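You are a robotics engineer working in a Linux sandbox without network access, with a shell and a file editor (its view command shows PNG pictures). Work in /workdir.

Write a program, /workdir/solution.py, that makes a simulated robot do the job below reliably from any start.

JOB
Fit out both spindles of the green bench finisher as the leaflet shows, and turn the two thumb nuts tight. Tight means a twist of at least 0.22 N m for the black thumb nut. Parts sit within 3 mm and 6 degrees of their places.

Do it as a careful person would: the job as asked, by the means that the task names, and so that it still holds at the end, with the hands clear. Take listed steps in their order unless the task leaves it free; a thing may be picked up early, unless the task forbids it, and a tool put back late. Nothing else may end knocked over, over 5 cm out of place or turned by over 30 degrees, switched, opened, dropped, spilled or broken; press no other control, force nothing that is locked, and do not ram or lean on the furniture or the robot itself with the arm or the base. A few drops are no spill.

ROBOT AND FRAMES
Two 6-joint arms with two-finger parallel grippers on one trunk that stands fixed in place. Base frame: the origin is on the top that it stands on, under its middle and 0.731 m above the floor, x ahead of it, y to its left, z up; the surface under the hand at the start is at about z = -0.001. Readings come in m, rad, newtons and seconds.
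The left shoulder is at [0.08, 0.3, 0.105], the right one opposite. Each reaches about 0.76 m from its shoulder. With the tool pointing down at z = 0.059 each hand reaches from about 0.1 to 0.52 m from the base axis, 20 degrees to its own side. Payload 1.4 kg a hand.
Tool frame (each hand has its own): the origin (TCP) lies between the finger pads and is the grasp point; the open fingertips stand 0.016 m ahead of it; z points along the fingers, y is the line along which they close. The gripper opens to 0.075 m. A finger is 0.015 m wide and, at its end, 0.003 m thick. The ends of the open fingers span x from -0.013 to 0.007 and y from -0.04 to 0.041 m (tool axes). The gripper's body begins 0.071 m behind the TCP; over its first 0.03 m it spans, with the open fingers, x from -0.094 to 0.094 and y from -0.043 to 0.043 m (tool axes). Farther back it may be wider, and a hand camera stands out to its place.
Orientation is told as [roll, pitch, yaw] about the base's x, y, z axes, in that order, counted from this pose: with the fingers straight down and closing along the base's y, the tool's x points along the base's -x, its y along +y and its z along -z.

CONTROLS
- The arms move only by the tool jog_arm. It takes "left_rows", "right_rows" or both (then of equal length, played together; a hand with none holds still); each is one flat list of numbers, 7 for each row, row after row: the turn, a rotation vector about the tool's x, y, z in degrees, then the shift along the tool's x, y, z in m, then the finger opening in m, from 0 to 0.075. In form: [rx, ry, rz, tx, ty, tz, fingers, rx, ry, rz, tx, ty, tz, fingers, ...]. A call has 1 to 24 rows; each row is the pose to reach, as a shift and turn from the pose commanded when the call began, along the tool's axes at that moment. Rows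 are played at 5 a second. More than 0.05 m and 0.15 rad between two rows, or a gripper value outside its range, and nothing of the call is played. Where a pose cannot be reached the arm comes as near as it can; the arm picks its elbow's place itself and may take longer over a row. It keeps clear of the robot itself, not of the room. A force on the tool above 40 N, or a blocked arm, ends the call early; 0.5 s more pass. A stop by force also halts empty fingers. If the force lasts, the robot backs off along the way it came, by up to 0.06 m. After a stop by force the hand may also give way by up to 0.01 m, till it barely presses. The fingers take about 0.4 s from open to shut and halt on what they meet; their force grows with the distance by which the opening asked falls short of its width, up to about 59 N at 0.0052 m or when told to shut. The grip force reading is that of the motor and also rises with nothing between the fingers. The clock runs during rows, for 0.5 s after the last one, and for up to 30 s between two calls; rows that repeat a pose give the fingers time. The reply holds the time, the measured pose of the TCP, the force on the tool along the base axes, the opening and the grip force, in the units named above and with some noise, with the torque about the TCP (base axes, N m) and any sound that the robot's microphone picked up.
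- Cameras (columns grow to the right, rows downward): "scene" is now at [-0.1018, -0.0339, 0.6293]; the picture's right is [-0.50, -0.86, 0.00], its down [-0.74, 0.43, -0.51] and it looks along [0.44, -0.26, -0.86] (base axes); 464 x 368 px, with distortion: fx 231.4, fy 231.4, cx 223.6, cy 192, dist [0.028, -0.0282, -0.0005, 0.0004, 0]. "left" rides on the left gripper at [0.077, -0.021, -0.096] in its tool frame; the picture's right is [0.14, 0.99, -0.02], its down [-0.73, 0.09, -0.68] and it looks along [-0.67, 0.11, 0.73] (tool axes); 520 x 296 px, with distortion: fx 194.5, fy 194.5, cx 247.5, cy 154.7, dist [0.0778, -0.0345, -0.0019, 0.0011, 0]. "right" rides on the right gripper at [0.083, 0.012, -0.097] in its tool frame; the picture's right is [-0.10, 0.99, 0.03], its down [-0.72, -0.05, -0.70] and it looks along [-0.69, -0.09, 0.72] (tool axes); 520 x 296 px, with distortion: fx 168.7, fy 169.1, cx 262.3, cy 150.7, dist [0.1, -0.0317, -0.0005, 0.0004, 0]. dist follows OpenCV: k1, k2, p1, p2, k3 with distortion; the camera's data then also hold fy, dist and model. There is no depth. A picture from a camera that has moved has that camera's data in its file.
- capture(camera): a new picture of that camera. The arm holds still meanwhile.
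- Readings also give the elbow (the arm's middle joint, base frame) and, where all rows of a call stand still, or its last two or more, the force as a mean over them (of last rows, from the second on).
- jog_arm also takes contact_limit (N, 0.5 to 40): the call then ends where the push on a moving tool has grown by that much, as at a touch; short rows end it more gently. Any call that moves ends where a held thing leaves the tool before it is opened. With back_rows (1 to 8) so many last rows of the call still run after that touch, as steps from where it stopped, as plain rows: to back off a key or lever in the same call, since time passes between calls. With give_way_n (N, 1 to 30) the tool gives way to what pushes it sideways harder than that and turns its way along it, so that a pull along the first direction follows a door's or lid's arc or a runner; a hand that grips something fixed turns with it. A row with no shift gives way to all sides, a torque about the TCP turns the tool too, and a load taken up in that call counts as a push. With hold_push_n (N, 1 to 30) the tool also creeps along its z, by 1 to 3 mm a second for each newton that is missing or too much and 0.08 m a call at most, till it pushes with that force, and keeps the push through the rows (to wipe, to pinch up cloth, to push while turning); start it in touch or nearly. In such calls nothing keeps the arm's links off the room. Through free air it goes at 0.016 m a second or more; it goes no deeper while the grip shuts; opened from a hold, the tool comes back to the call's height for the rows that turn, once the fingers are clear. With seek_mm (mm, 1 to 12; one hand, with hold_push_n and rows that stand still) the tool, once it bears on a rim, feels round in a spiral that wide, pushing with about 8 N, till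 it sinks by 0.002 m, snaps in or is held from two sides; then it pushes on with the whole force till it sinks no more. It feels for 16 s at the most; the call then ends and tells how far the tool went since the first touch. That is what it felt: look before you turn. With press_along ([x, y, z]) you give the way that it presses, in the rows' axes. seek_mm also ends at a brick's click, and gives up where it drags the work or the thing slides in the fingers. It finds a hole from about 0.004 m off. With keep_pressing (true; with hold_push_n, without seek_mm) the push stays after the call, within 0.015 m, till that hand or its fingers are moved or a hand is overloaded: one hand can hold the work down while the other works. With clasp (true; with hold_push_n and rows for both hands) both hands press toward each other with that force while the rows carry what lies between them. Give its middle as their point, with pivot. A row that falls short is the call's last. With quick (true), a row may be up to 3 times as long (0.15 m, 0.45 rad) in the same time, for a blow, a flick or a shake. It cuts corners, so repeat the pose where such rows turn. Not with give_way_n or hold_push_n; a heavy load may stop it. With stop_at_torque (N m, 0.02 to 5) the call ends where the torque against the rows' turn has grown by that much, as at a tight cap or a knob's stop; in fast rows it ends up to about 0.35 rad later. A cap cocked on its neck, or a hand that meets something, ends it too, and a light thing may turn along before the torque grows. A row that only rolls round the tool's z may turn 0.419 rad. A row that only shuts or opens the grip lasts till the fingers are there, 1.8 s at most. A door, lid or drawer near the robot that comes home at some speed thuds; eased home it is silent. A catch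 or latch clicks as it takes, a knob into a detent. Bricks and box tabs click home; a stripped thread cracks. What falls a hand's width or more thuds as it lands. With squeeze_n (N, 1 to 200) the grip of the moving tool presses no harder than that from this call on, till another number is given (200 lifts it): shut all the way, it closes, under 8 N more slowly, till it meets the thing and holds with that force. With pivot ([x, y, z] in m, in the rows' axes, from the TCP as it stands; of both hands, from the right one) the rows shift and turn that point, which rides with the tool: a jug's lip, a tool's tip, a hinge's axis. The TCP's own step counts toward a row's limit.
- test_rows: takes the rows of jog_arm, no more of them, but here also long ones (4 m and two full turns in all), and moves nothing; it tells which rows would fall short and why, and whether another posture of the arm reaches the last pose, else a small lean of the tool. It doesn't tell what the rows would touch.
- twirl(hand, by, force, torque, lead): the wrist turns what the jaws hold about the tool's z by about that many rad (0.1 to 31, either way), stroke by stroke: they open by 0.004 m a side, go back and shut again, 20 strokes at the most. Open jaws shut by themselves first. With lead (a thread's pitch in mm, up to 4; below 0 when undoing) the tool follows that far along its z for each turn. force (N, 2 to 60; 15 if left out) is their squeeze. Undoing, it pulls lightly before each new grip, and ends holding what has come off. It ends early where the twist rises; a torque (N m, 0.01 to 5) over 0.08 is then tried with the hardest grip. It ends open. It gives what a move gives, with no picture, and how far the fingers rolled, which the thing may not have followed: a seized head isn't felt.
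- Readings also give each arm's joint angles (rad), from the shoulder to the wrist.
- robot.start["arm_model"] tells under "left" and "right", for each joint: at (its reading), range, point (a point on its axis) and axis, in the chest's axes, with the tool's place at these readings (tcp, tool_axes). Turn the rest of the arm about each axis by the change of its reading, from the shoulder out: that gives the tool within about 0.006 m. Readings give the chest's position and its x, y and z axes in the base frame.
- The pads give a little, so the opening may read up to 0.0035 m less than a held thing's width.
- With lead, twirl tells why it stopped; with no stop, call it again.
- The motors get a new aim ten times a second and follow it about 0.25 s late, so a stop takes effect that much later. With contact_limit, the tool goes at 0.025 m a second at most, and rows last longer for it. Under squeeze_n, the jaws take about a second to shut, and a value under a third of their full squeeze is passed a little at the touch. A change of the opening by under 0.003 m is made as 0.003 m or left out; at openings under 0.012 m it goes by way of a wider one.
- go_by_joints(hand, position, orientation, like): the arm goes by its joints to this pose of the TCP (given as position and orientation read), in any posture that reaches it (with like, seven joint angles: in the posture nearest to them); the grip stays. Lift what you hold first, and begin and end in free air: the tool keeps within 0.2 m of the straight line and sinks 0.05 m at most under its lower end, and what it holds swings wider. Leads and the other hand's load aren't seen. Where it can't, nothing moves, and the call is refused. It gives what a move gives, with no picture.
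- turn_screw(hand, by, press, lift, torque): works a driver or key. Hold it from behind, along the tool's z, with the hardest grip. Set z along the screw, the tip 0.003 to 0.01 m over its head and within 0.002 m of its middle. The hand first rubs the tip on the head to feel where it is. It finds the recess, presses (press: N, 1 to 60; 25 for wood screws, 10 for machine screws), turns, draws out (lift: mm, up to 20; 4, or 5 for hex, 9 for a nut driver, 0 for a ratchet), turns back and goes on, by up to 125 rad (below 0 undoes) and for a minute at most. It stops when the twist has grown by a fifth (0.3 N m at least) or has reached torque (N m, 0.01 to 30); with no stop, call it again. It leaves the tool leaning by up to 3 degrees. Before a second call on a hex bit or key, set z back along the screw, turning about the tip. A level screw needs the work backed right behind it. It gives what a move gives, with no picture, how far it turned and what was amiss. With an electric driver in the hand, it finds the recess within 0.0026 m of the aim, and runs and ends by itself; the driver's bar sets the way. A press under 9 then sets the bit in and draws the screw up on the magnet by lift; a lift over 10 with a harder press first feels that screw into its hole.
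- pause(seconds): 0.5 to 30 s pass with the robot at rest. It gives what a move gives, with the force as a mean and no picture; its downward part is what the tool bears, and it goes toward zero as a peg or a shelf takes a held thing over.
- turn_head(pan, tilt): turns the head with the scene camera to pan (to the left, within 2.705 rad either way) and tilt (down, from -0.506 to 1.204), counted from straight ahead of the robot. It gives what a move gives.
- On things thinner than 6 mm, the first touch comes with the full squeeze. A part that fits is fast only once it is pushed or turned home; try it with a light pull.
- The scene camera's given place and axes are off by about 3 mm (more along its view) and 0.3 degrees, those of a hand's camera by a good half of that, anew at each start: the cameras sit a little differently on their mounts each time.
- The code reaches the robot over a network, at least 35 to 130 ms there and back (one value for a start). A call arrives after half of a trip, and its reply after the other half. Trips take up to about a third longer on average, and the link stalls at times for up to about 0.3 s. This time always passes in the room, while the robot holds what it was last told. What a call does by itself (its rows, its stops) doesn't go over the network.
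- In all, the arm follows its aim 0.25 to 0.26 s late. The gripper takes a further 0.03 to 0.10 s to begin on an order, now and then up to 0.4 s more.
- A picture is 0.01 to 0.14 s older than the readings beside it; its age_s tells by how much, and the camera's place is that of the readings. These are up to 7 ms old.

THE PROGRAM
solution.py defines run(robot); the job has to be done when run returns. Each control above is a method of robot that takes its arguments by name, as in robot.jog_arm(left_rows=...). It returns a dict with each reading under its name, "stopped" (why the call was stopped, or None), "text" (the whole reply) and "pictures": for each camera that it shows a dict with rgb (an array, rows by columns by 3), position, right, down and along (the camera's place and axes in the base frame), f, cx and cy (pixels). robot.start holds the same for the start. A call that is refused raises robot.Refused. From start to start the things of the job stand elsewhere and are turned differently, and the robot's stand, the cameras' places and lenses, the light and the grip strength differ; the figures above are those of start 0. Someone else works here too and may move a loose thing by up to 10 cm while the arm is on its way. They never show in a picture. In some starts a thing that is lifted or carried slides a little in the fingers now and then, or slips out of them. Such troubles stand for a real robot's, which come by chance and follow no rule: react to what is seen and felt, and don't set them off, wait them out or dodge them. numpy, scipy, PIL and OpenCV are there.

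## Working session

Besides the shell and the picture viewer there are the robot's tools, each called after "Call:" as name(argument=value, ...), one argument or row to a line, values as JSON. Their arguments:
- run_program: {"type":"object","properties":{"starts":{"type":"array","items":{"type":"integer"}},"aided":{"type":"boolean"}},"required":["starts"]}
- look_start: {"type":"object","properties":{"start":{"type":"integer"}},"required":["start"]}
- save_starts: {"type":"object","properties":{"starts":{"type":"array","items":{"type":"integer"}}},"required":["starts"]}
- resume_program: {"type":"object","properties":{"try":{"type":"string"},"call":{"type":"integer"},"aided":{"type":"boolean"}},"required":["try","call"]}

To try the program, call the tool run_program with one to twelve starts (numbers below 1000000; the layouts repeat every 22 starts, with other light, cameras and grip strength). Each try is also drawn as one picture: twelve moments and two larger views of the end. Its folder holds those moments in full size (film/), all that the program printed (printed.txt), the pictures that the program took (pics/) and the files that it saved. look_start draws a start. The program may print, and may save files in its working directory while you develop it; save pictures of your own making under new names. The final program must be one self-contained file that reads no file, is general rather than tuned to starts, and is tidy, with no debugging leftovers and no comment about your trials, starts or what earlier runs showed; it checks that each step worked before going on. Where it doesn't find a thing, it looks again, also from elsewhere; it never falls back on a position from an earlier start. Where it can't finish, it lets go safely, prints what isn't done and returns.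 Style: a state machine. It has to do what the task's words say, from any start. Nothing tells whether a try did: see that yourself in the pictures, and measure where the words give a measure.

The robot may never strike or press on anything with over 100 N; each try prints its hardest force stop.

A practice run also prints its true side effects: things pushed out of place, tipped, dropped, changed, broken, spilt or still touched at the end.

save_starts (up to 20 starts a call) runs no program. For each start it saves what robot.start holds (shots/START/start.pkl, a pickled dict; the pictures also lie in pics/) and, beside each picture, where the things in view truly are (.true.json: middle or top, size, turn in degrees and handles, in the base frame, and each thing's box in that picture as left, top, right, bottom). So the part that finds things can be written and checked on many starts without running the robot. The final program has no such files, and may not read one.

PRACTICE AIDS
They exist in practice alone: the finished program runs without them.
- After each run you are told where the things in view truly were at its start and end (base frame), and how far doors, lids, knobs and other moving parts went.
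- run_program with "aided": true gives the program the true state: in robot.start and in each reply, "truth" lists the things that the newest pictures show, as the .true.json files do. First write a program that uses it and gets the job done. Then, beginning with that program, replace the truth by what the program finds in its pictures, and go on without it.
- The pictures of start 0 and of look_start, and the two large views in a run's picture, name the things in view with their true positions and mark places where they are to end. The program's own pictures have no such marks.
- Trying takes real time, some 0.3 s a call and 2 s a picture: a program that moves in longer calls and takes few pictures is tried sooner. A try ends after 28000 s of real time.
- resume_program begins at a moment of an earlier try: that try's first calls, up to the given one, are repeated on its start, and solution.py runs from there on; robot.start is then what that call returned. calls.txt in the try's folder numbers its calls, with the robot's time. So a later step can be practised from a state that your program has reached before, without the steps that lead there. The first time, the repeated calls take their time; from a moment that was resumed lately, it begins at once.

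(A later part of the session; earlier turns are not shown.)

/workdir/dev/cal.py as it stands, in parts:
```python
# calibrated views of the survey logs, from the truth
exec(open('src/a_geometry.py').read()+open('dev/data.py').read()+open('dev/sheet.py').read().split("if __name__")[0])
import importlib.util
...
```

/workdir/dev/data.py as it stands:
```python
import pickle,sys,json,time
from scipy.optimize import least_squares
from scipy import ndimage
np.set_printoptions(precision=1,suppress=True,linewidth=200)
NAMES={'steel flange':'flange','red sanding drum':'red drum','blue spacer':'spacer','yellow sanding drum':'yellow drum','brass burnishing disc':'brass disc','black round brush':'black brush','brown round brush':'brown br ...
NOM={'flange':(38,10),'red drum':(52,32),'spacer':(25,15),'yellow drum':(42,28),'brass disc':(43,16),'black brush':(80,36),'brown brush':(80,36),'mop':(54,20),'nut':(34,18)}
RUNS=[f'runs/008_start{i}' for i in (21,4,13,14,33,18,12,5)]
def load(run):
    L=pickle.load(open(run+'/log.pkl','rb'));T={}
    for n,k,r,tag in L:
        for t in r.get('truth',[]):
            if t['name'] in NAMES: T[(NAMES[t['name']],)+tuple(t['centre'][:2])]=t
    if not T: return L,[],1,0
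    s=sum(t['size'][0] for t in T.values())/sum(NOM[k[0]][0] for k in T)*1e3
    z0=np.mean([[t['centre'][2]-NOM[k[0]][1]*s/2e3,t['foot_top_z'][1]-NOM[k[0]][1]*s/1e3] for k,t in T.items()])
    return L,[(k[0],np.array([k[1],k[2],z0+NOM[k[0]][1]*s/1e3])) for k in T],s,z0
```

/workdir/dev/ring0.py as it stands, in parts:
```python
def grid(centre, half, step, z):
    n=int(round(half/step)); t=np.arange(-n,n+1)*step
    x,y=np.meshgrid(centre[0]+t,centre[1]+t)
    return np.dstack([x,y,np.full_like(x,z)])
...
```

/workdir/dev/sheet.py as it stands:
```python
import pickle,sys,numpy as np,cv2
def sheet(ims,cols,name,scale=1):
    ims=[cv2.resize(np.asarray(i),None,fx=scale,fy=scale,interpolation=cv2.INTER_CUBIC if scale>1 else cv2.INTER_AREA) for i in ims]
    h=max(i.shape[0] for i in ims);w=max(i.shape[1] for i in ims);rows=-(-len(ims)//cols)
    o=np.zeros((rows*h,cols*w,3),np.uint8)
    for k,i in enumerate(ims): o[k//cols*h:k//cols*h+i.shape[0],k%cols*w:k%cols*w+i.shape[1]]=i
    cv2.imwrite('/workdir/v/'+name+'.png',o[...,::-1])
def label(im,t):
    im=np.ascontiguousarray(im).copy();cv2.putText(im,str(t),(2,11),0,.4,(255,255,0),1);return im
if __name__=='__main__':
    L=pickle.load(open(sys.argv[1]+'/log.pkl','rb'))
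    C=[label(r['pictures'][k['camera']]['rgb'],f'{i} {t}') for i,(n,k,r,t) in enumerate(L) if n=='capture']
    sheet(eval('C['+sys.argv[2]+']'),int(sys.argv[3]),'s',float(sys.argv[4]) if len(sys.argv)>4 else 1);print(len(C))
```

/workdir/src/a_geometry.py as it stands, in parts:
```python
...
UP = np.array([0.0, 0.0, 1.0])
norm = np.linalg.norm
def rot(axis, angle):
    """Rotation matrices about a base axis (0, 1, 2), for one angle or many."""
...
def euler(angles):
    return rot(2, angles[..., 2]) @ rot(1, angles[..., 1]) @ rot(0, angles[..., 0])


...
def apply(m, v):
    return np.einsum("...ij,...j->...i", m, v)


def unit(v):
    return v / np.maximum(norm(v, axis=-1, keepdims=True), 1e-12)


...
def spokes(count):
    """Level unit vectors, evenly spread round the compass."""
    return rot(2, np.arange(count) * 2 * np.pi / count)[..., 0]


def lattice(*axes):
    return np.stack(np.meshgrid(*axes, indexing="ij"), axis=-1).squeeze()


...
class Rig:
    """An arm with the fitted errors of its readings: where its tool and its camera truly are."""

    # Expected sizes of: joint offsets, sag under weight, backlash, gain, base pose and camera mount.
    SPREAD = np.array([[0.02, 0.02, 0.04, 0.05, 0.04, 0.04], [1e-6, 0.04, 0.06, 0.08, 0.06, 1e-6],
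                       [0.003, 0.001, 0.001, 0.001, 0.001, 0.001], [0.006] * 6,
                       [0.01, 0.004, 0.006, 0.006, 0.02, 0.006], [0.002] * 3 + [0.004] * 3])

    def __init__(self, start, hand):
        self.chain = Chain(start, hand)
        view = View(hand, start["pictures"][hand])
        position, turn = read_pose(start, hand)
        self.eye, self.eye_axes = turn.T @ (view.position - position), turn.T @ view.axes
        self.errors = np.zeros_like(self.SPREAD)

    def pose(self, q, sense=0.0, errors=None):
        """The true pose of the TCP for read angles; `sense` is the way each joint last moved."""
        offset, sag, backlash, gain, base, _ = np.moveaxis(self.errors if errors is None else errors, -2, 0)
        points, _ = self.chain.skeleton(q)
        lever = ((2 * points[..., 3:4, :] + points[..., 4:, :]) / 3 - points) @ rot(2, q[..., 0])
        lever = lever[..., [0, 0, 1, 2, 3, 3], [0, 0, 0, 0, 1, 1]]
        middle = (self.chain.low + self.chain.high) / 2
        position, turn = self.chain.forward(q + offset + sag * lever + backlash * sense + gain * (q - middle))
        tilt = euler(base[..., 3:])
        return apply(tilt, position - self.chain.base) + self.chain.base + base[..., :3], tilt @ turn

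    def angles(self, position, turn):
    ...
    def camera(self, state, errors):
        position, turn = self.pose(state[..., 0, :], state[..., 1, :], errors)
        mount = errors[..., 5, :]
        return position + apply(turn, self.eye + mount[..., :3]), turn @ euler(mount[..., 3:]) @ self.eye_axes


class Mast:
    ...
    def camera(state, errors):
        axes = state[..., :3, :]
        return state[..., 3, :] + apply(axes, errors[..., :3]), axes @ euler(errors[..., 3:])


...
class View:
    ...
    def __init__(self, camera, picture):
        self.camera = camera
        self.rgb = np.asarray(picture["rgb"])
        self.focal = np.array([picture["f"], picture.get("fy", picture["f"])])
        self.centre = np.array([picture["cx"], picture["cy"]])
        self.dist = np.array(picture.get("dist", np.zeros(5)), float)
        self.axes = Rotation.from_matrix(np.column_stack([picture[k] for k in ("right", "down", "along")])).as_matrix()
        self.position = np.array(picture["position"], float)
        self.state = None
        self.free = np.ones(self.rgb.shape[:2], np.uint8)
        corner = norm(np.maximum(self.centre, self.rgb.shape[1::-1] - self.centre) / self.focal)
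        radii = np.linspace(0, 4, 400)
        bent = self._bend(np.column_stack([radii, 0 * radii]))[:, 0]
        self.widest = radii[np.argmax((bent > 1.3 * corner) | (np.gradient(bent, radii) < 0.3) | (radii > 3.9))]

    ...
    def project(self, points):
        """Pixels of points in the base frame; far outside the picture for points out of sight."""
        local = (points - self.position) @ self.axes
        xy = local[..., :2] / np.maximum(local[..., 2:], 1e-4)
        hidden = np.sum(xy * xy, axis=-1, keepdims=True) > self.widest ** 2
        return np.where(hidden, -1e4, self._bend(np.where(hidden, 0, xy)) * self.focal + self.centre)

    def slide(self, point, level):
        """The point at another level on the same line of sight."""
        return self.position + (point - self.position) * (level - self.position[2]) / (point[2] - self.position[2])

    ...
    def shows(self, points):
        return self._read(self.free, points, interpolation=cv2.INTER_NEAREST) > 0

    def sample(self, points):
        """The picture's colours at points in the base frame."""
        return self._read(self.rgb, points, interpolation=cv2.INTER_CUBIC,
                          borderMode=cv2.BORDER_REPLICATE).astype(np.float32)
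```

View /workdir/v/s.png

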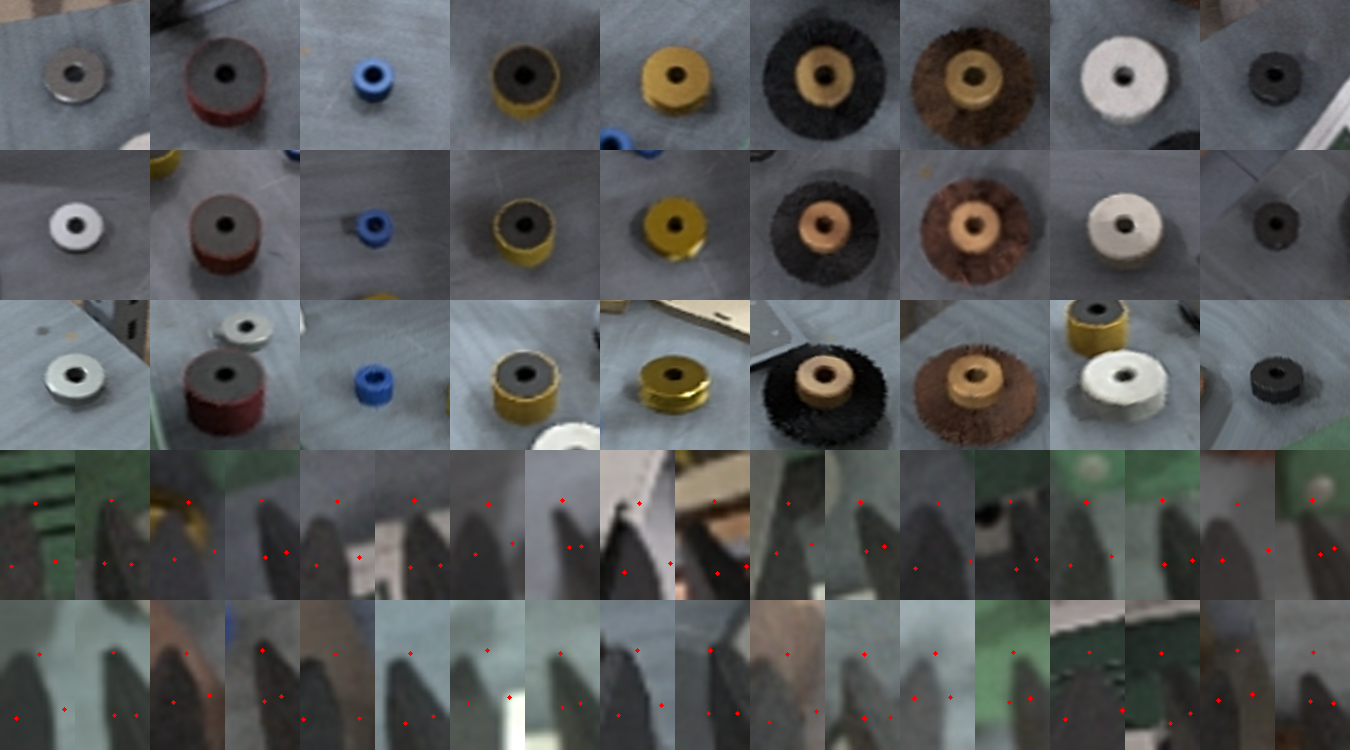

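```bash
cd /workdir; python - <<'E'
s=open('src/a_geometry.py').read()
s=s.replace("""gain, base pose and camera mount.
    SPREAD = np.array([[0.02, 0.02, 0.04, 0.05, 0.04, 0.04], [1e-6, 0.04, 0.06, 0.08, 0.06, 1e-6],
                       [0.003, 0.001, 0.001, 0.001, 0.001, 0.001], [0.006] * 6,
                       [0.01, 0.004, 0.006, 0.006, 0.02, 0.006], [0.002] * 3 + [0.004] * 3])""","""gain, and the poses of base, tool and camera.
    SPREAD = np.array([[0.02, 0.02, 0.04, 0.05, 0.04, 0.04], [1e-6, 0.04, 0.06, 0.08, 0.06, 1e-6],
                       [0.003] + [0.001] * 5, [0.006] * 6, [0.01, 0.004, 0.006, 0.006, 0.02, 0.006],
                       [0.002] * 3 + [0.004] * 3, [0.0008] * 3 + [0.003] * 3])""")
s=s.replace("gain, base, _ = np","gain, base, tool, _ = np")
s=s.replace("""        tilt = euler(base[..., 3:])
        return apply(tilt, position - self.chain.base) + self.chain.base + base[..., :3], tilt @ turn""","""        tilt = euler(base[..., 3:])
        position = apply(tilt, position + apply(turn, tool[..., :3]) - self.chain.base)
        return position + self.chain.base + base[..., :3], tilt @ turn @ euler(tool[..., 3:])""")
s=s.replace("mount = errors[..., 5, :]","mount = errors[..., -1, :]")
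s=s.replace('''np.array([picture["cx"], picture["cy"]])''','''np.array([picture["cx"], picture["cy"]]) - 0.5''')
open('src/a_geometry.py','w').write(s)
E
python dev/cal.py 2>&1 | grep runs | sed 's/.*\], \[\(.*\], \[.*\], \[.*\)$/\1/'
cat > src/b_parts.py <<'E'
def trace(view, points, normals, reach):
    """Where the sharpest edge lies along each normal, and how distinct it is (0 to 1)."""
    steps = np.linspace(-1, 1, 17)
    colours = view.sample(points[:, None] + normals[:, None] * (reach * steps)[:, None])
    slope = norm(ndimage.gaussian_filter1d(colours, 1.2, axis=1, order=1, mode="nearest"), axis=2)
    rows, peak = np.arange(len(points)), slope[:, 1:-1].argmax(axis=1) + 1
    before, at, after = (slope[rows, peak + k] for k in (-1, 0, 1))
    nudge = np.clip(0.5 * (after - before) / np.maximum(2 * at - before - after, 1e-6), -1, 1)
    contrast = at * 8 * view.grain(points[0]) / reach / (colours.mean(axis=(1, 2)) + 20)
    return reach * (steps[peak] + nudge / 8), view.shows(points) * contrast ** 2 / (contrast ** 2 + 0.06 ** 2)


def fit_outline(view, points, normals, rounds=(2.5, 1.5)):
    """The level shift that lays an outline on the picture's edges, and how well each point then fits."""
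    shift, grain = np.zeros(3), view.grain(points[0])
    terms = np.column_stack([normals[:, :2], np.ones(len(points))])
    for reach in rounds:
        offset, distinct = trace(view, points + shift, normals, reach * max(grain, 0.0012))
        step = np.zeros(3)
        for width in (2.0, 1.0, 0.6, 0.4, 0.4):
            weight = distinct / (1 + ((terms @ step - offset) / (width * grain)) ** 2)
            step = np.linalg.solve(terms.T * weight @ terms + np.diag([0.1, 0.1, 2.0]), terms.T * weight @ offset)
        shift[:2] += step[:2]
    return shift, distinct * np.exp(-((normals[:, :2] @ step[:2] - offset) / (0.4 * grain + 0.0005)) ** 2)


def fit_rings(view, centre, radii, rounds=(2.5, 1.5)):
    """The middle of concentric level circles near `centre`, and how well each circle shows."""
    normals = np.tile(spokes(40), (len(radii), 1))
    points = centre + normals * np.repeat(radii, 40)[:, None]
    shift, fit = fit_outline(view, points, normals, rounds)
    shown = view.shows(points + shift).reshape(-1, 40).sum(axis=1)
    return centre + shift, fit.reshape(-1, 40).sum(axis=1) / np.maximum(shown, 20)


def tone(colours):
    """Colours as brightness, red against green, and yellow against blue, on a log scale."""
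    return np.log(colours + 12.0) @ np.array([[1 / 3, 1, 0.5], [1 / 3, -1, 0.5], [1 / 3, 0, -1]], np.float32)


E
cat > dev/t2.py <<'E'
exec(open('dev/cal.py').read().split("if __name__=='__main__':\n    D")[0]+open('src/b_parts.py').read())
D=pickle.load(open('dev/cal.pkl','rb'));F={k:[] for k in NOM}
np.set_printoptions(precision=2)
for r in RUNS:
    V,T,s,z0,rigs=D[r]
    for v in V:
        G=lattice(np.arange(.1,.5,.01),np.arange(-.6,0,.01),[z0]);ok=v.shows(G)
        if ok.sum()<100: continue
        ref=np.median(tone(v.sample(G))[ok],0)
        for k,p in T:
            R=(NOM[k][0]/2e3 if 'brush' not in k else .0175)*s
            if not v.shows(p+spokes(8)*R).all() or unit(v.position-p)[2]<.6: continue
            h=(.0062 if k!='nut' else .005)*s
            c,q=fit_rings(v,p,[h,R])
            if q.min()<.2: continue
            S=spokes(40);rr=[(x+np.median(trace(v,c+S*x,S,.003)[0]))/s*1e3 if v.grain(p)<.0017 else np.nan for x in (h,R)]
            top=np.median(tone(v.sample(c+S*(h+R)/2)),0)-ref
            if 'brush' in k: rim=np.median(tone(v.sample(c+S*.031*s-UP*.014*s)),0)-ref
            else:
                near=S[np.argsort(-S@(v.position-c))[:12]];rim=np.median(tone(v.sample(c+near*(R-.0005)-UP*NOM[k][1]*s*.4e-3)),0)-ref
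            d=(c-p)*1e3;u=unit((v.position-p)*[1,1,0])
            F[k].append([*rr,*q,*top,*rim,d@u,d@np.cross(UP,u)])
for k,f in F.items():
    f=np.array(f);print(k,len(f))
    for pc in (4,50,96): print('   ',np.nanpercentile(f,pc,axis=0))
E
python dev/t2.py
```

```text
9, 1, -3, 3, -15, 0], [1, 2, 0, 0, 1, 0], [0, 0, 0, 0, 1, 0]]
-17, 2, 7, 0, -8, 0], [3, 3, -5, -1, 2, -1], [0, 0, 0, -1, 1, -1]]
-1, 1, -4, 1, -17, 1], [-3, 0, 2, 1, 0, 0], [0, 0, 0, 0, 0, 0]]
-5, -1, 3, -3, -17, -1], [0, 3, 0, 0, 1, 0], [0, 0, 0, 0, 0, -1]]
7, -2, 3, 1, -14, 0], [1, 3, -2, 1, 2, 0], [0, 0, 0, 0, 1, -1]]
6, -2, -2, -1, -23, -1], [0, 2, 0, 1, -2, 0], [0, 0, 0, 0, -1, 0]]
3, -1, -4, 0, -16, 0], [-1, 2, 0, 0, -1, 0], [0, 0, 0, -1, -1, 0]]
12, 1, -4, -3, -24, -1], [1, 1, 3, 1, -5, 0], [0, 0, 0, 0, -1, 0]]
flange 265
    [ 5.96 18.9   0.39  0.34 -0.17  0.02  0.01 -0.73 -0.07 -0.01 -1.68 -1.49]
    [ 6.23 18.97  0.83  0.74  0.19  0.06  0.08 -0.31  0.02  0.04  0.04 -0.01]
    [ 6.42 19.15  0.95  0.9   0.71  0.11  0.17  0.12  0.06  0.12  1.28  1.3 ]
red drum 45
    [ 6.35 25.81  0.54  0.38 -0.69  0.05  0.04 -1.43 -0.14  0.1  -0.97 -0.75]
    [ 6.35 25.81  0.83  0.57 -0.46  0.08  0.08 -0.58  0.56  0.31  0.07 -0.17]
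    [ 6.35 25.81  0.93  0.76 -0.19  0.14  0.14 -0.2   0.78  0.56  1.38  0.8 ]
spacer 162
    [  nan   nan  0.33  0.25 -0.55 -0.37 -0.67 -1.35 -0.55 -0.86 -1.12 -1.93]
    [  nan   nan  0.78  0.61 -0.1  -0.19 -0.49 -0.71 -0.26 -0.57  0.25  0.01]
    [  nan   nan  0.94  0.79  0.35 -0.   -0.   -0.07 -0.    0.05  1.76  1.21]
yellow drum 34
    [  nan   nan  0.43  0.2  -0.73  0.05  0.03 -0.84  0.14  0.5  -0.78 -0.64]
    [  nan   nan  0.73  0.28 -0.36  0.08  0.1  -0.59  0.23  0.93  0.22  0.07]
    [  nan   nan  0.94  0.42 -0.2   0.1   0.19  0.13  0.32  1.34  1.43  0.93]
brass disc 44
    [  nan   nan  0.56  0.49 -0.51  0.2   0.78 -1.09  0.18  0.53 -1.24 -1.15]
    [  nan   nan  0.83  0.65 -0.3   0.27  1.01 -0.53  0.26  0.91 -0.02  0.1 ]
    [  nan   nan  0.96  0.81  0.36  0.41  1.42 -0.    0.38  1.59  0.85  1.03]
black brush 55
    [ 6.46 18.04  0.32  0.33 -0.1   0.14  0.16 -1.5   0.04  0.01 -0.61 -2.51]
    [ 6.47 18.06  0.81  0.71  0.15  0.27  0.5  -0.97  0.06  0.04  0.19 -0.13]
    [ 6.48 18.08  0.91  0.85  0.34  0.34  0.68 -0.41  0.12  0.1   2.06  0.89]
brown brush 59
    [  nan   nan  0.69  0.56 -0.11  0.2   0.35 -1.09  0.3   0.35 -1.57 -1.1 ]
    [  nan   nan  0.86  0.76  0.11  0.28  0.55 -0.76  0.35  0.42  0.27  0.13]
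    [  nan   nan  0.93  0.87  0.43  0.4   0.62 -0.37  0.44  0.5   1.83  0.89]
mop 60
    [ 6.18 26.77  0.57  0.54  0.37  0.05  0.02 -0.5   0.    0.03 -0.41 -0.9 ]
    [ 6.18 26.77  0.83  0.81  0.64  0.07  0.09 -0.02  0.05  0.1   0.55  0.04]
    [ 6.18 26.77  0.94  0.91  0.81  0.09  0.13  0.45  0.09  0.17  1.53  0.87]
nut 119
    [ 4.66 17.1   0.48  0.43 -0.88  0.02 -0.01 -1.41 -0.07 -0.07 -1.27 -1.11]
    [ 5.02 17.28  0.78  0.69 -0.61  0.06  0.04 -0.88  0.01 -0.    0.07 -0.04]
    [ 5.35 17.3   0.93  0.83  0.03  0.11  0.1  -0.19  0.06  0.06  1.01  1.23]
numpy/lib/_nanfunctions_impl.py:1617: RuntimeWarning: All-NaN slice encountered
  return fnb._ureduce(a,
```

```bash
cd /workdir; cat > dev/t3.py <<'E'
exec(open('dev/cal.py').read().split("if __name__=='__main__':\n    D")[0]+open('src/b_parts.py').read())
import warnings;warnings.simplefilter('ignore')
from scipy.optimize import minimize
D=pickle.load(open('dev/cal.pkl','rb'));ims=[];tips=[];FIN={}
np.set_printoptions(precision=1)
def mosaic(V,G,el=.5):
    A=np.array([np.where((v.shows(G)&(unit(v.position-G)[...,2]>el))[...,None],v.sample(G),np.nan) for v in V]);return np.nan_to_num(np.nanmedian(A,0)),A
for r in RUNS:
    V,T,s,z0,rigs=D[r]
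    G=lattice(np.arange(.2,.6,.001),np.arange(-.6,0,.001),[z0+.04*s]);M,_=mosaic(V,G);t=tone(M);t-=np.median(t,(0,1))
    g=(-.75*t[...,1]+.5*t[...,2]>.12).astype(np.uint8);g=cv2.morphologyEx(ndimage.binary_fill_holes(g).astype(np.uint8),cv2.MORPH_OPEN,np.ones((25,25)))
    c=max(cv2.findContours(g,0,2)[0],key=cv2.contourArea);(cy,cx),(a,b),an=cv2.minAreaRect(c)
    yaw=-np.radians((an+45)%90-45);C=np.array([.2+cx*.001,-.6+cy*.001,z0]);R=rot(2,yaw)
    # top level by sharpness of the vents
    hs=np.arange(.03,.05,.001);sh=[]
    for h in hs:
        M,A=mosaic(V,C+lattice(np.arange(-.03,.03,.001),np.arange(-.03,.03,.001),[h])*s@R.T,.6);sh.append(np.nanmean(A,0)[...,1].std())
    H=hs[np.argmax(sh)];out=[]
    for sg in (1,-1):
        p=C+R[:,1]*.075*s*sg
        for it in range(3):
            A=[];B=[]
            for v in V:
                n=unit(np.cross(UP,p-v.position));z=np.linspace(.06,.15,15)[:,None]*UP*s
                if norm((p-v.position)[:2])<.06: continue
                for w in (1,-1):
                    o,d=trace(v,p+z+w*n*.005*s,np.tile(w*n,(15,1)),.003);k=d>.7
                    A+=[[w*n[0],w*n[1],1]]*k.sum();B+=list(o[k])
            x=least_squares(lambda x:np.array(A)@x-B,[0,0,0],loss='cauchy',f_scale=.0007).x;p[:2]+=x[:2]
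        zs=np.arange(.175,.21,.001);sc=np.zeros(len(zs))
        for v in V:
            u=unit((p-v.position)*[1,1,0]);n=np.cross(UP,u)
            P=p+zs[None,:,None]*UP*s+u*.0045*s+n*np.array([-.002,0,.002])[:,None,None]
            if v.shows(P).all() and v.camera=='right':
                g=np.abs(np.gradient(tone(v.sample(P))[...,0].mean(0)));sc+=g/(g.max()+.01)
                if v.grain(P[1,17])<.00085 and len(tips)<18:
                    q=p+UP*.18*s;b_=unit(np.cross(n,q-v.position));tt=np.linspace(-.025,.025,130);tips.append(v.sample(q+tt[None,:,None]*n+tt[:,None,None]*b_).astype(np.uint8))
        out.append((p,(.005*s+x[2])/s*1e3,zs[sc.argmax()]))
    C=(out[0][0]+out[1][0])/2;d=out[0][0]-out[1][0];yaw2=np.arctan2(-d[0],d[1]);R=rot(2,yaw2);FIN[r]=(C,yaw2)
    print(r[-7:],C*1e3,round(yaw,3),round(yaw2,3),np.array([a,b])/s,round(H,3),'spacing',round(norm(d)/s,4),[(round(float(o[1]),2),round(float(o[2]),3)) for o in out])
    ims.append(mosaic(V,C+lattice(np.arange(.07,-.07,-.0005),np.arange(.15,-.15,-.0005),[H])*s@R.T,.85)[0].astype(np.uint8))
pickle.dump(FIN,open('dev/fin.pkl','wb'))
sheet(tips,9,'t');sheet([np.hstack(ims[:2]),cv2.imread('v/t.png')[...,::-1]],1,'s')
E
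python dev/t3.py
```

```text
start21 [ 438.2 -386.8   -2.1] -0.0 -0.029 [ 98.7 106.1] 0.05 spacing 0.1509 [(4.89, 0.198), (5.11, 0.2)]
_start4 [ 414.8 -302.9   -2.5] -0.0 0.017 [108.9 259. ] 0.05 spacing 0.1439 [(5.38, 0.201), (5.45, 0.201)]
start13 [ 387.9 -305.5   -8.1] -0.0 0.001 [109.4 257.8] 0.05 spacing 0.1441 [(5.4, 0.209), (5.63, 0.194)]
start14 [ 377.9 -264.6   -5.7] 0.034 0.039 [106.6 259.2] 0.05 spacing 0.1448 [(5.17, 0.2), (5.5, 0.201)]
start33 [ 390.8 -278.7   -9.6] 0.04 0.049 [108.8 259.9] 0.05 spacing 0.1431 [(4.75, 0.196), (5.56, 0.201)]
start18 [ 377.3 -378.5   -8. ] -0.084 -0.078 [260.2 118. ] 0.05 spacing 0.1433 [(5.44, 0.2), (5.6, 0.194)]
start12 [ 367.7 -175.    -6.6] -0.106 -0.099 [262.8 110.5] 0.05 spacing 0.1442 [(5.1, 0.197), (5.34, 0.202)]
_start5 [ 354.1 -386.8   -1.1] -0.025 -0.032 [258.7 106.6] 0.05 spacing 0.1442 [(5.15, 0.193), (5.16, 0.203)]Traceback (most recent call last):
  File "/workdir/dev/t3.py", line 43, in <module>
    sheet(tips,9,'t');sheet([np.hstack(ims[:2]),cv2.imread('v/t.png')[...,::-1]],1,'s')
    ~~~~~^^^^^^^^^^^^
  File "<string>", line 309, in sheet
ValueError: max() iterable argument is empty
```

View /workdir/v/s.png

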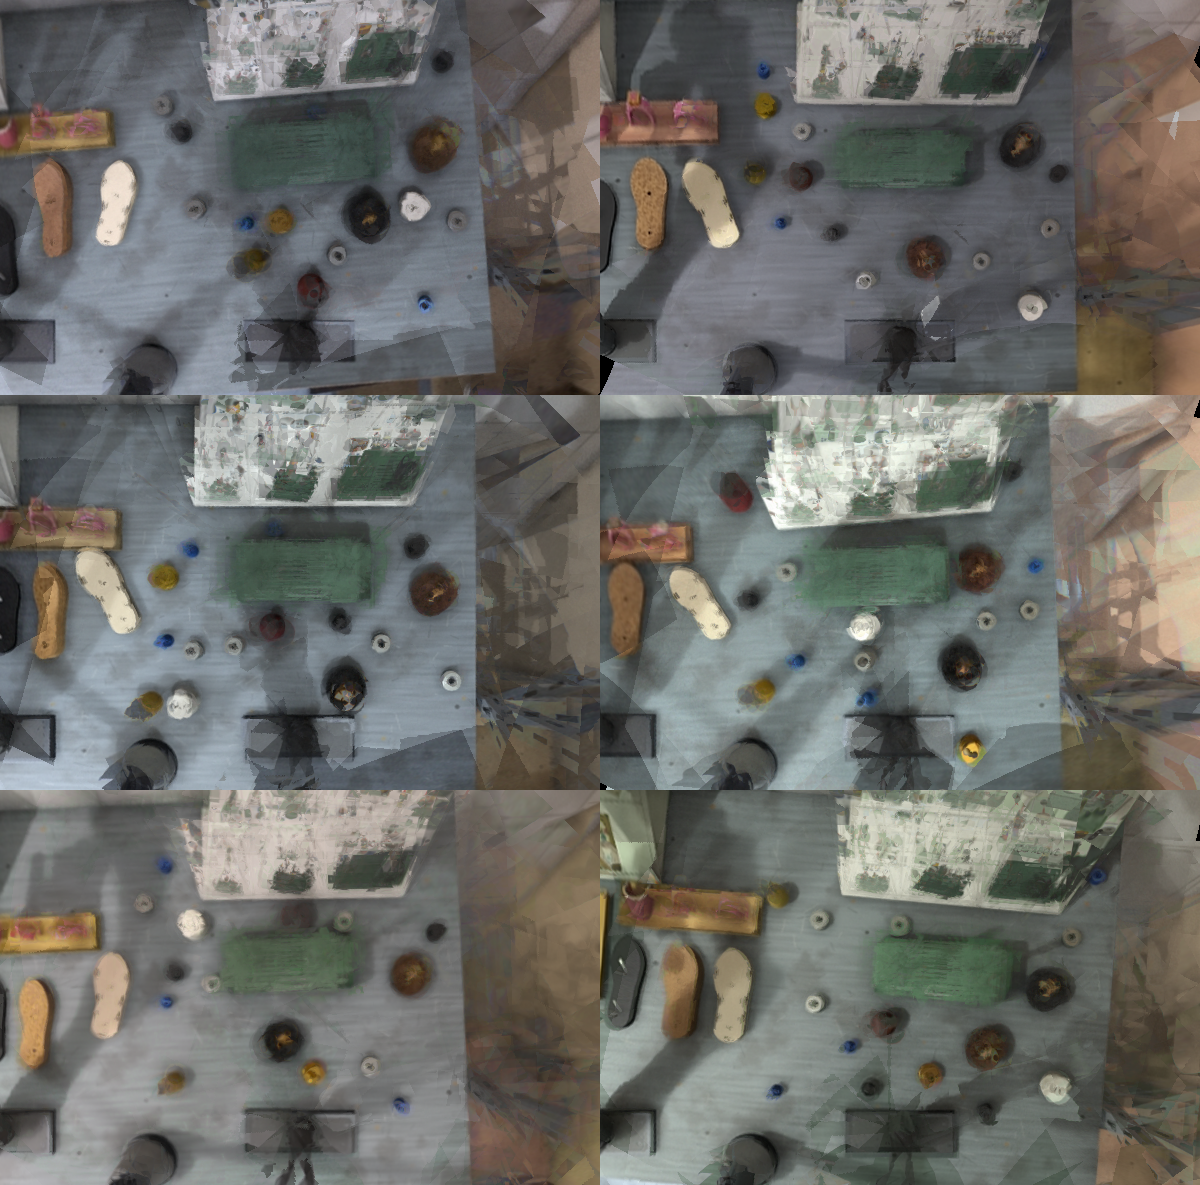

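```bash
cd /workdir; sed -i -e 's/z0+.04\*s/z0+.052*s/; s/np.arange(.03,.05,.001)/np.arange(.04,.065,.001)/; s/\*.075\*s\*sg/*.072*s*sg/; s/<.00085/<.00115/; s/np.linspace(.06,.15,15)/np.linspace(.075,.16,15)/; s/np.arange(.175,.21,.001)/np.arange(.185,.22,.001)/; s/UP\*.18\*s/UP*.19*s/; s/>.12).astype/>.08).astype/' dev/t3.py; python dev/t3.py || rm v/s.png
```

```text
start21 [ 430.5 -310.2   -2.1] 0.108 0.096 [116.9 257.2] 0.051 spacing 0.1433 [(5.0, 0.193), (5.6, 0.199)]
_start4 [ 412.3 -296.4   -2.5] -0.0 -0.012 [116.3 267.5] 0.051 spacing 0.1508 [(4.9, 0.211), (5.02, 0.208)]
start13 [ 387.9 -305.6   -8.1] -0.0 0.003 [116.1 256.9] 0.051 spacing 0.1444 [(5.26, 0.196), (5.55, 0.194)]
start14 [ 377.7 -264.9   -5.7] 0.024 0.039 [114.8 260.2] 0.05 spacing 0.1448 [(5.32, 0.2), (5.43, 0.201)]
start33 [ 390.8 -278.6   -9.6] 0.041 0.048 [116.  255.8] 0.051 spacing 0.1431 [(4.86, 0.201), (5.63, 0.201)]
start18 [ 377.4 -378.5   -8. ] -0.073 -0.076 [259.7 112.6] 0.05 spacing 0.1429 [(5.32, 0.194), (5.69, 0.185)]
start12 [ 367.7 -175.    -6.6] -0.121 -0.1 [263.  122.9] 0.051 spacing 0.1442 [(5.24, 0.197), (5.36, 0.202)]
_start5 [ 354.1 -386.8   -1.1] -0.0 -0.033 [116.2 254.7] 0.052 spacing 0.1442 [(5.2, 0.193), (5.17, 0.203)]
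```

View /workdir/v/s.png

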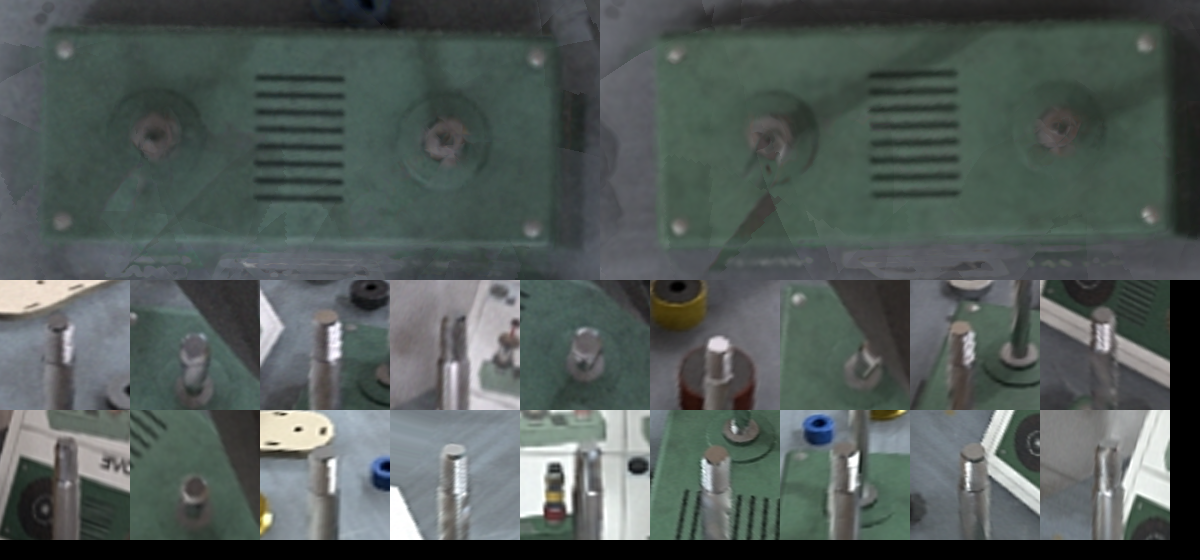

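```bash
cd /workdir; cat >> src/b_parts.py <<'E'
# ---------------------------------------------------------------- the parts

# Sizes in m, before the common scale of the set. `face` is the radius of the top face that shows round the
# hole, `grip` the radius and `wall` the height of what the fingers can hold. The tones of the top face and of
# the side (or the bristles) are counted from the table's tone, each as (lowest, highest).
Kind = namedtuple("Kind", "name radius height hole face grip wall top side")
GREY = ((-1.5, -0.08, -0.08), (0.5, 0.1, 0.17))
WOOD = ((-0.15, 0.17, 0.3), (0.5, 0.42, 0.7))
FLANGE = Kind("flange", 0.019, 0.010, 0.0062, 0.019, 0.019, 0.010, ((-0.2, 0.0, 0.0), (0.8, 0.12, 0.18)), GREY)
SPACER = Kind("spacer", 0.0125, 0.015, 0.0062, 0.0125, 0.0125, 0.015,
              ((-0.6, -0.45, -0.8), (0.4, -0.1, -0.3)), ((-1.4, -0.6, -0.9), (0.1, -0.05, -0.15)))
RED_DRUM = Kind("red drum", 0.026, 0.032, 0.0062, 0.0255, 0.026, 0.032,
                ((-0.75, 0.02, 0.0), (-0.1, 0.15, 0.16)), ((-1.4, 0.25, 0.1), (-0.1, 0.9, 0.6)))
YELLOW_DRUM = Kind("yellow drum", 0.021, 0.028, 0.0062, 0.0185, 0.021, 0.028,
                   ((-0.75, 0.02, 0.0), (-0.1, 0.15, 0.25)), ((-0.9, 0.1, 0.4), (0.3, 0.35, 1.4)))
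BRASS_DISC = Kind("brass disc", 0.0215, 0.016, 0.0062, 0.0215, 0.0215, 0.016,
                  ((-0.6, 0.1, 0.7), (0.6, 0.45, 1.5)), ((-1.1, 0.12, 0.45), (0.3, 0.4, 1.6)))
BLACK_BRUSH = Kind("black brush", 0.040, 0.036, 0.0062, 0.018, 0.018, 0.013, WOOD, ((-1.6, 0.0, -0.02), (-0.4, 0.13, 0.12)))
BROWN_BRUSH = Kind("brown brush", 0.040, 0.036, 0.0062, 0.018, 0.018, 0.013, WOOD, ((-1.2, 0.25, 0.3), (-0.3, 0.47, 0.55)))
MOP = Kind("mop", 0.027, 0.020, 0.0062, 0.027, 0.027, 0.020, ((0.25, 0.02, 0.0), (0.9, 0.11, 0.15)), GREY)
NUT = Kind("thumb nut", 0.017, 0.018, 0.005, 0.017, 0.017, 0.018,
           ((-1.1, 0.0, -0.03), (-0.2, 0.12, 0.11)), ((-1.6, -0.08, -0.08), (-0.25, 0.08, 0.08)))
KINDS = (FLANGE, SPACER, RED_DRUM, YELLOW_DRUM, BRASS_DISC, BLACK_BRUSH, BROWN_BRUSH, MOP, NUT)

# The leaflet's steps: a part and its spindle (0 is the left one, for sanding; 1 the right one, for polishing).
STEPS = ((FLANGE, 0), (FLANGE, 1), (BLACK_BRUSH, 1), (RED_DRUM, 0), (MOP, 1), (SPACER, 0), (SPACER, 1),
         (YELLOW_DRUM, 0), (BROWN_BRUSH, 1), (SPACER, 0), (BRASS_DISC, 0), (FLANGE, 0), (FLANGE, 1),
         (NUT, 0), (NUT, 1))


def tone_match(view, top, kind, scale):
    """How well the colours round `top` suit a kind of part, from 0 to 1."""
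    round_ = spokes(32)
    face = top + round_ * (kind.hole + kind.face) / 2 * scale
    if kind.grip < kind.radius:
        side = top + (round_ * 0.77 * kind.radius - UP * kind.wall) * scale
    else:
        near = round_[np.argsort(round_ @ (top - view.position))[:10]]
        side = top + (near * (kind.radius - 0.0005) - UP * 0.4 * kind.height) * scale
    misfit = 0.0
    for points, (low, high) in ((face, kind.top), (side, kind.side)):
        shown = view.shows(points)
        if shown.sum() >= 3:
            seen = np.median(tone(view.sample(points[shown])), axis=0) - view.table_tone
            misfit += np.sum(((seen - np.clip(seen, low, high)) / [0.3, 0.1, 0.15]) ** 2)
    return np.exp(-0.5 * misfit)


def ring_candidates(view, grid, usable, scale):
    """Places on a level grid that have two concentric rings of edges round them."""
    cell = norm(grid[1, 0] - grid[0, 0])
    flat = cv2.GaussianBlur(np.log(view.sample(grid) + 15), (0, 0), 0.8)
    across, along = cv2.Sobel(flat, -1, 1, 0) / 8, cv2.Sobel(flat, -1, 0, 1) / 8
    a, b, c = (across * across).mean(axis=2), (along * along).mean(axis=2), (across * along).mean(axis=2)
    straight, slanted = (usable * field / (a + b + 0.02 ** 2) for field in (a - b, 2 * c))

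    def ring(radius):
        radius *= scale / cell
        y, x = np.mgrid[-int(radius + 3):int(radius + 4), -int(radius + 3):int(radius + 4)]
        weight = np.exp(-0.5 * ((np.hypot(x, y) - radius) / 0.7) ** 2)
        kernel = weight / weight.sum() * np.exp(2j * np.arctan2(y, x))
        return cv2.filter2D(straight, -1, kernel.real.copy()) + cv2.filter2D(slanted, -1, kernel.imag.copy())

    hole = np.maximum(ring(0.0048), ring(0.0063))
    rim = np.max([ring(radius) for radius in np.arange(0.0125, 0.03, 0.0015)], axis=0)
    score = np.maximum(hole, 0) * rim * usable
    return grid[(score == ndimage.maximum_filter(score, 13)) & (score > 0.12)]


def judge(view, point, table, scale):
    """For each kind of part that may lie on the line of sight through `point`: its score and its top's middle."""
    verdicts = {}
    for kind in KINDS:
        top = view.slide(point, table + kind.height * scale)
        if tone_match(view, top, kind, scale) > 0.05:
            top, (hole, face) = fit_rings(view, top, np.array([kind.hole, kind.face]) * scale)
            verdicts[kind] = (hole ** 0.35 * face ** 0.65 * tone_match(view, top, kind, scale), top)
    return verdicts


E
sed -i 's/        self.state = None/        self.state = self.table_tone = None/' src/a_geometry.py
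cat > dev/t4.py <<'E'
exec(open('dev/cal.py').read().split("if __name__=='__main__':\n    D")[0]+open('src/b_parts.py').read())
D=pickle.load(open('dev/cal.pkl','rb'));S={k:[] for k in NOM};false=[];bad=[];t0=time.time();n=0
def crop(v,p,t):
    a=unit(np.cross(UP,p-v.position));b=unit(np.cross(a,p-v.position));tt=np.linspace(-.045,.045,90)
    return label(v.sample(p+tt[None,:,None]*a+tt[:,None,None]*b).astype(np.uint8),t)
for r in RUNS:
    V,T,s,z0,rigs=D[r]
    for v in V:
        G=lattice(np.arange(-.02,.7,.0015),np.arange(-.75,.25,.0015),[z0+.018]);ok=v.shows(G)&(unit(v.position-G)[...,2]>.5)
        core=ok&(G[...,1]>-.6)&(G[...,1]<0)&(G[...,0]<.33)
        if core.sum()<3000: continue
        v.table_tone=np.median(tone(v.sample(G))[core],0);n+=1
        F=[judge(v,c,z0,s) for c in ring_candidates(v,G,ok,s)];F=[max((x[0],k.name,tuple(x[1])) for k,x in f.items()) for f in F if f]
        used=set()
        for k,p in T:
            m=[i for i,f in enumerate(F) if norm(v.project(np.array(f[2]))-v.project(p))<3];used|=set(m)
            if not v.shows(p+spokes(8)*.02).all() or unit(v.position-p)[2]<.58 or p[0]>.42: continue
            S[k].append(0 if not m else F[m[0]][0]*(1 if k in F[m[0]][1] else -1))
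            if S[k][-1]<.25 and v.camera!='scene': bad.append(crop(v,p,f'{k[:6]} {S[k][-1]:.2f}'))
        false+=[crop(v,np.array(f[2]),f'F{f[1][:6]} {f[0]:.2f}') for i,f in enumerate(F) if i not in used and f[0]>.3]
print((time.time()-t0)/n,len(false),len(bad),n)
for k,x in S.items(): x=np.array(x);print(k,len(x),'wrong',(x<-.25).sum(),'miss',(abs(x)<.25).sum(),np.percentile(x[x>.25],[5,50]).round(2).tolist())
sheet(false[::max(1,len(false)//28)][:28]+bad[::max(1,len(bad)//42)][:42],14,'s')
E
python dev/t4.py || rm v/s.png
```

```text
0.6804655902087688 706 10 128
flange 183 wrong 1 miss 21 [0.54, 0.75]
red drum 37 wrong 1 miss 3 [0.52, 0.7]
spacer 107 wrong 0 miss 10 [0.34, 0.65]
yellow drum 55 wrong 0 miss 1 [0.56, 0.79]
brass disc 35 wrong 0 miss 2 [0.52, 0.68]
black brush 38 wrong 0 miss 5 [0.63, 0.8]
brown brush 56 wrong 0 miss 7 [0.73, 0.84]
mop 49 wrong 1 miss 4 [0.48, 0.79]
nut 72 wrong 1 miss 6 [0.37, 0.71]
```

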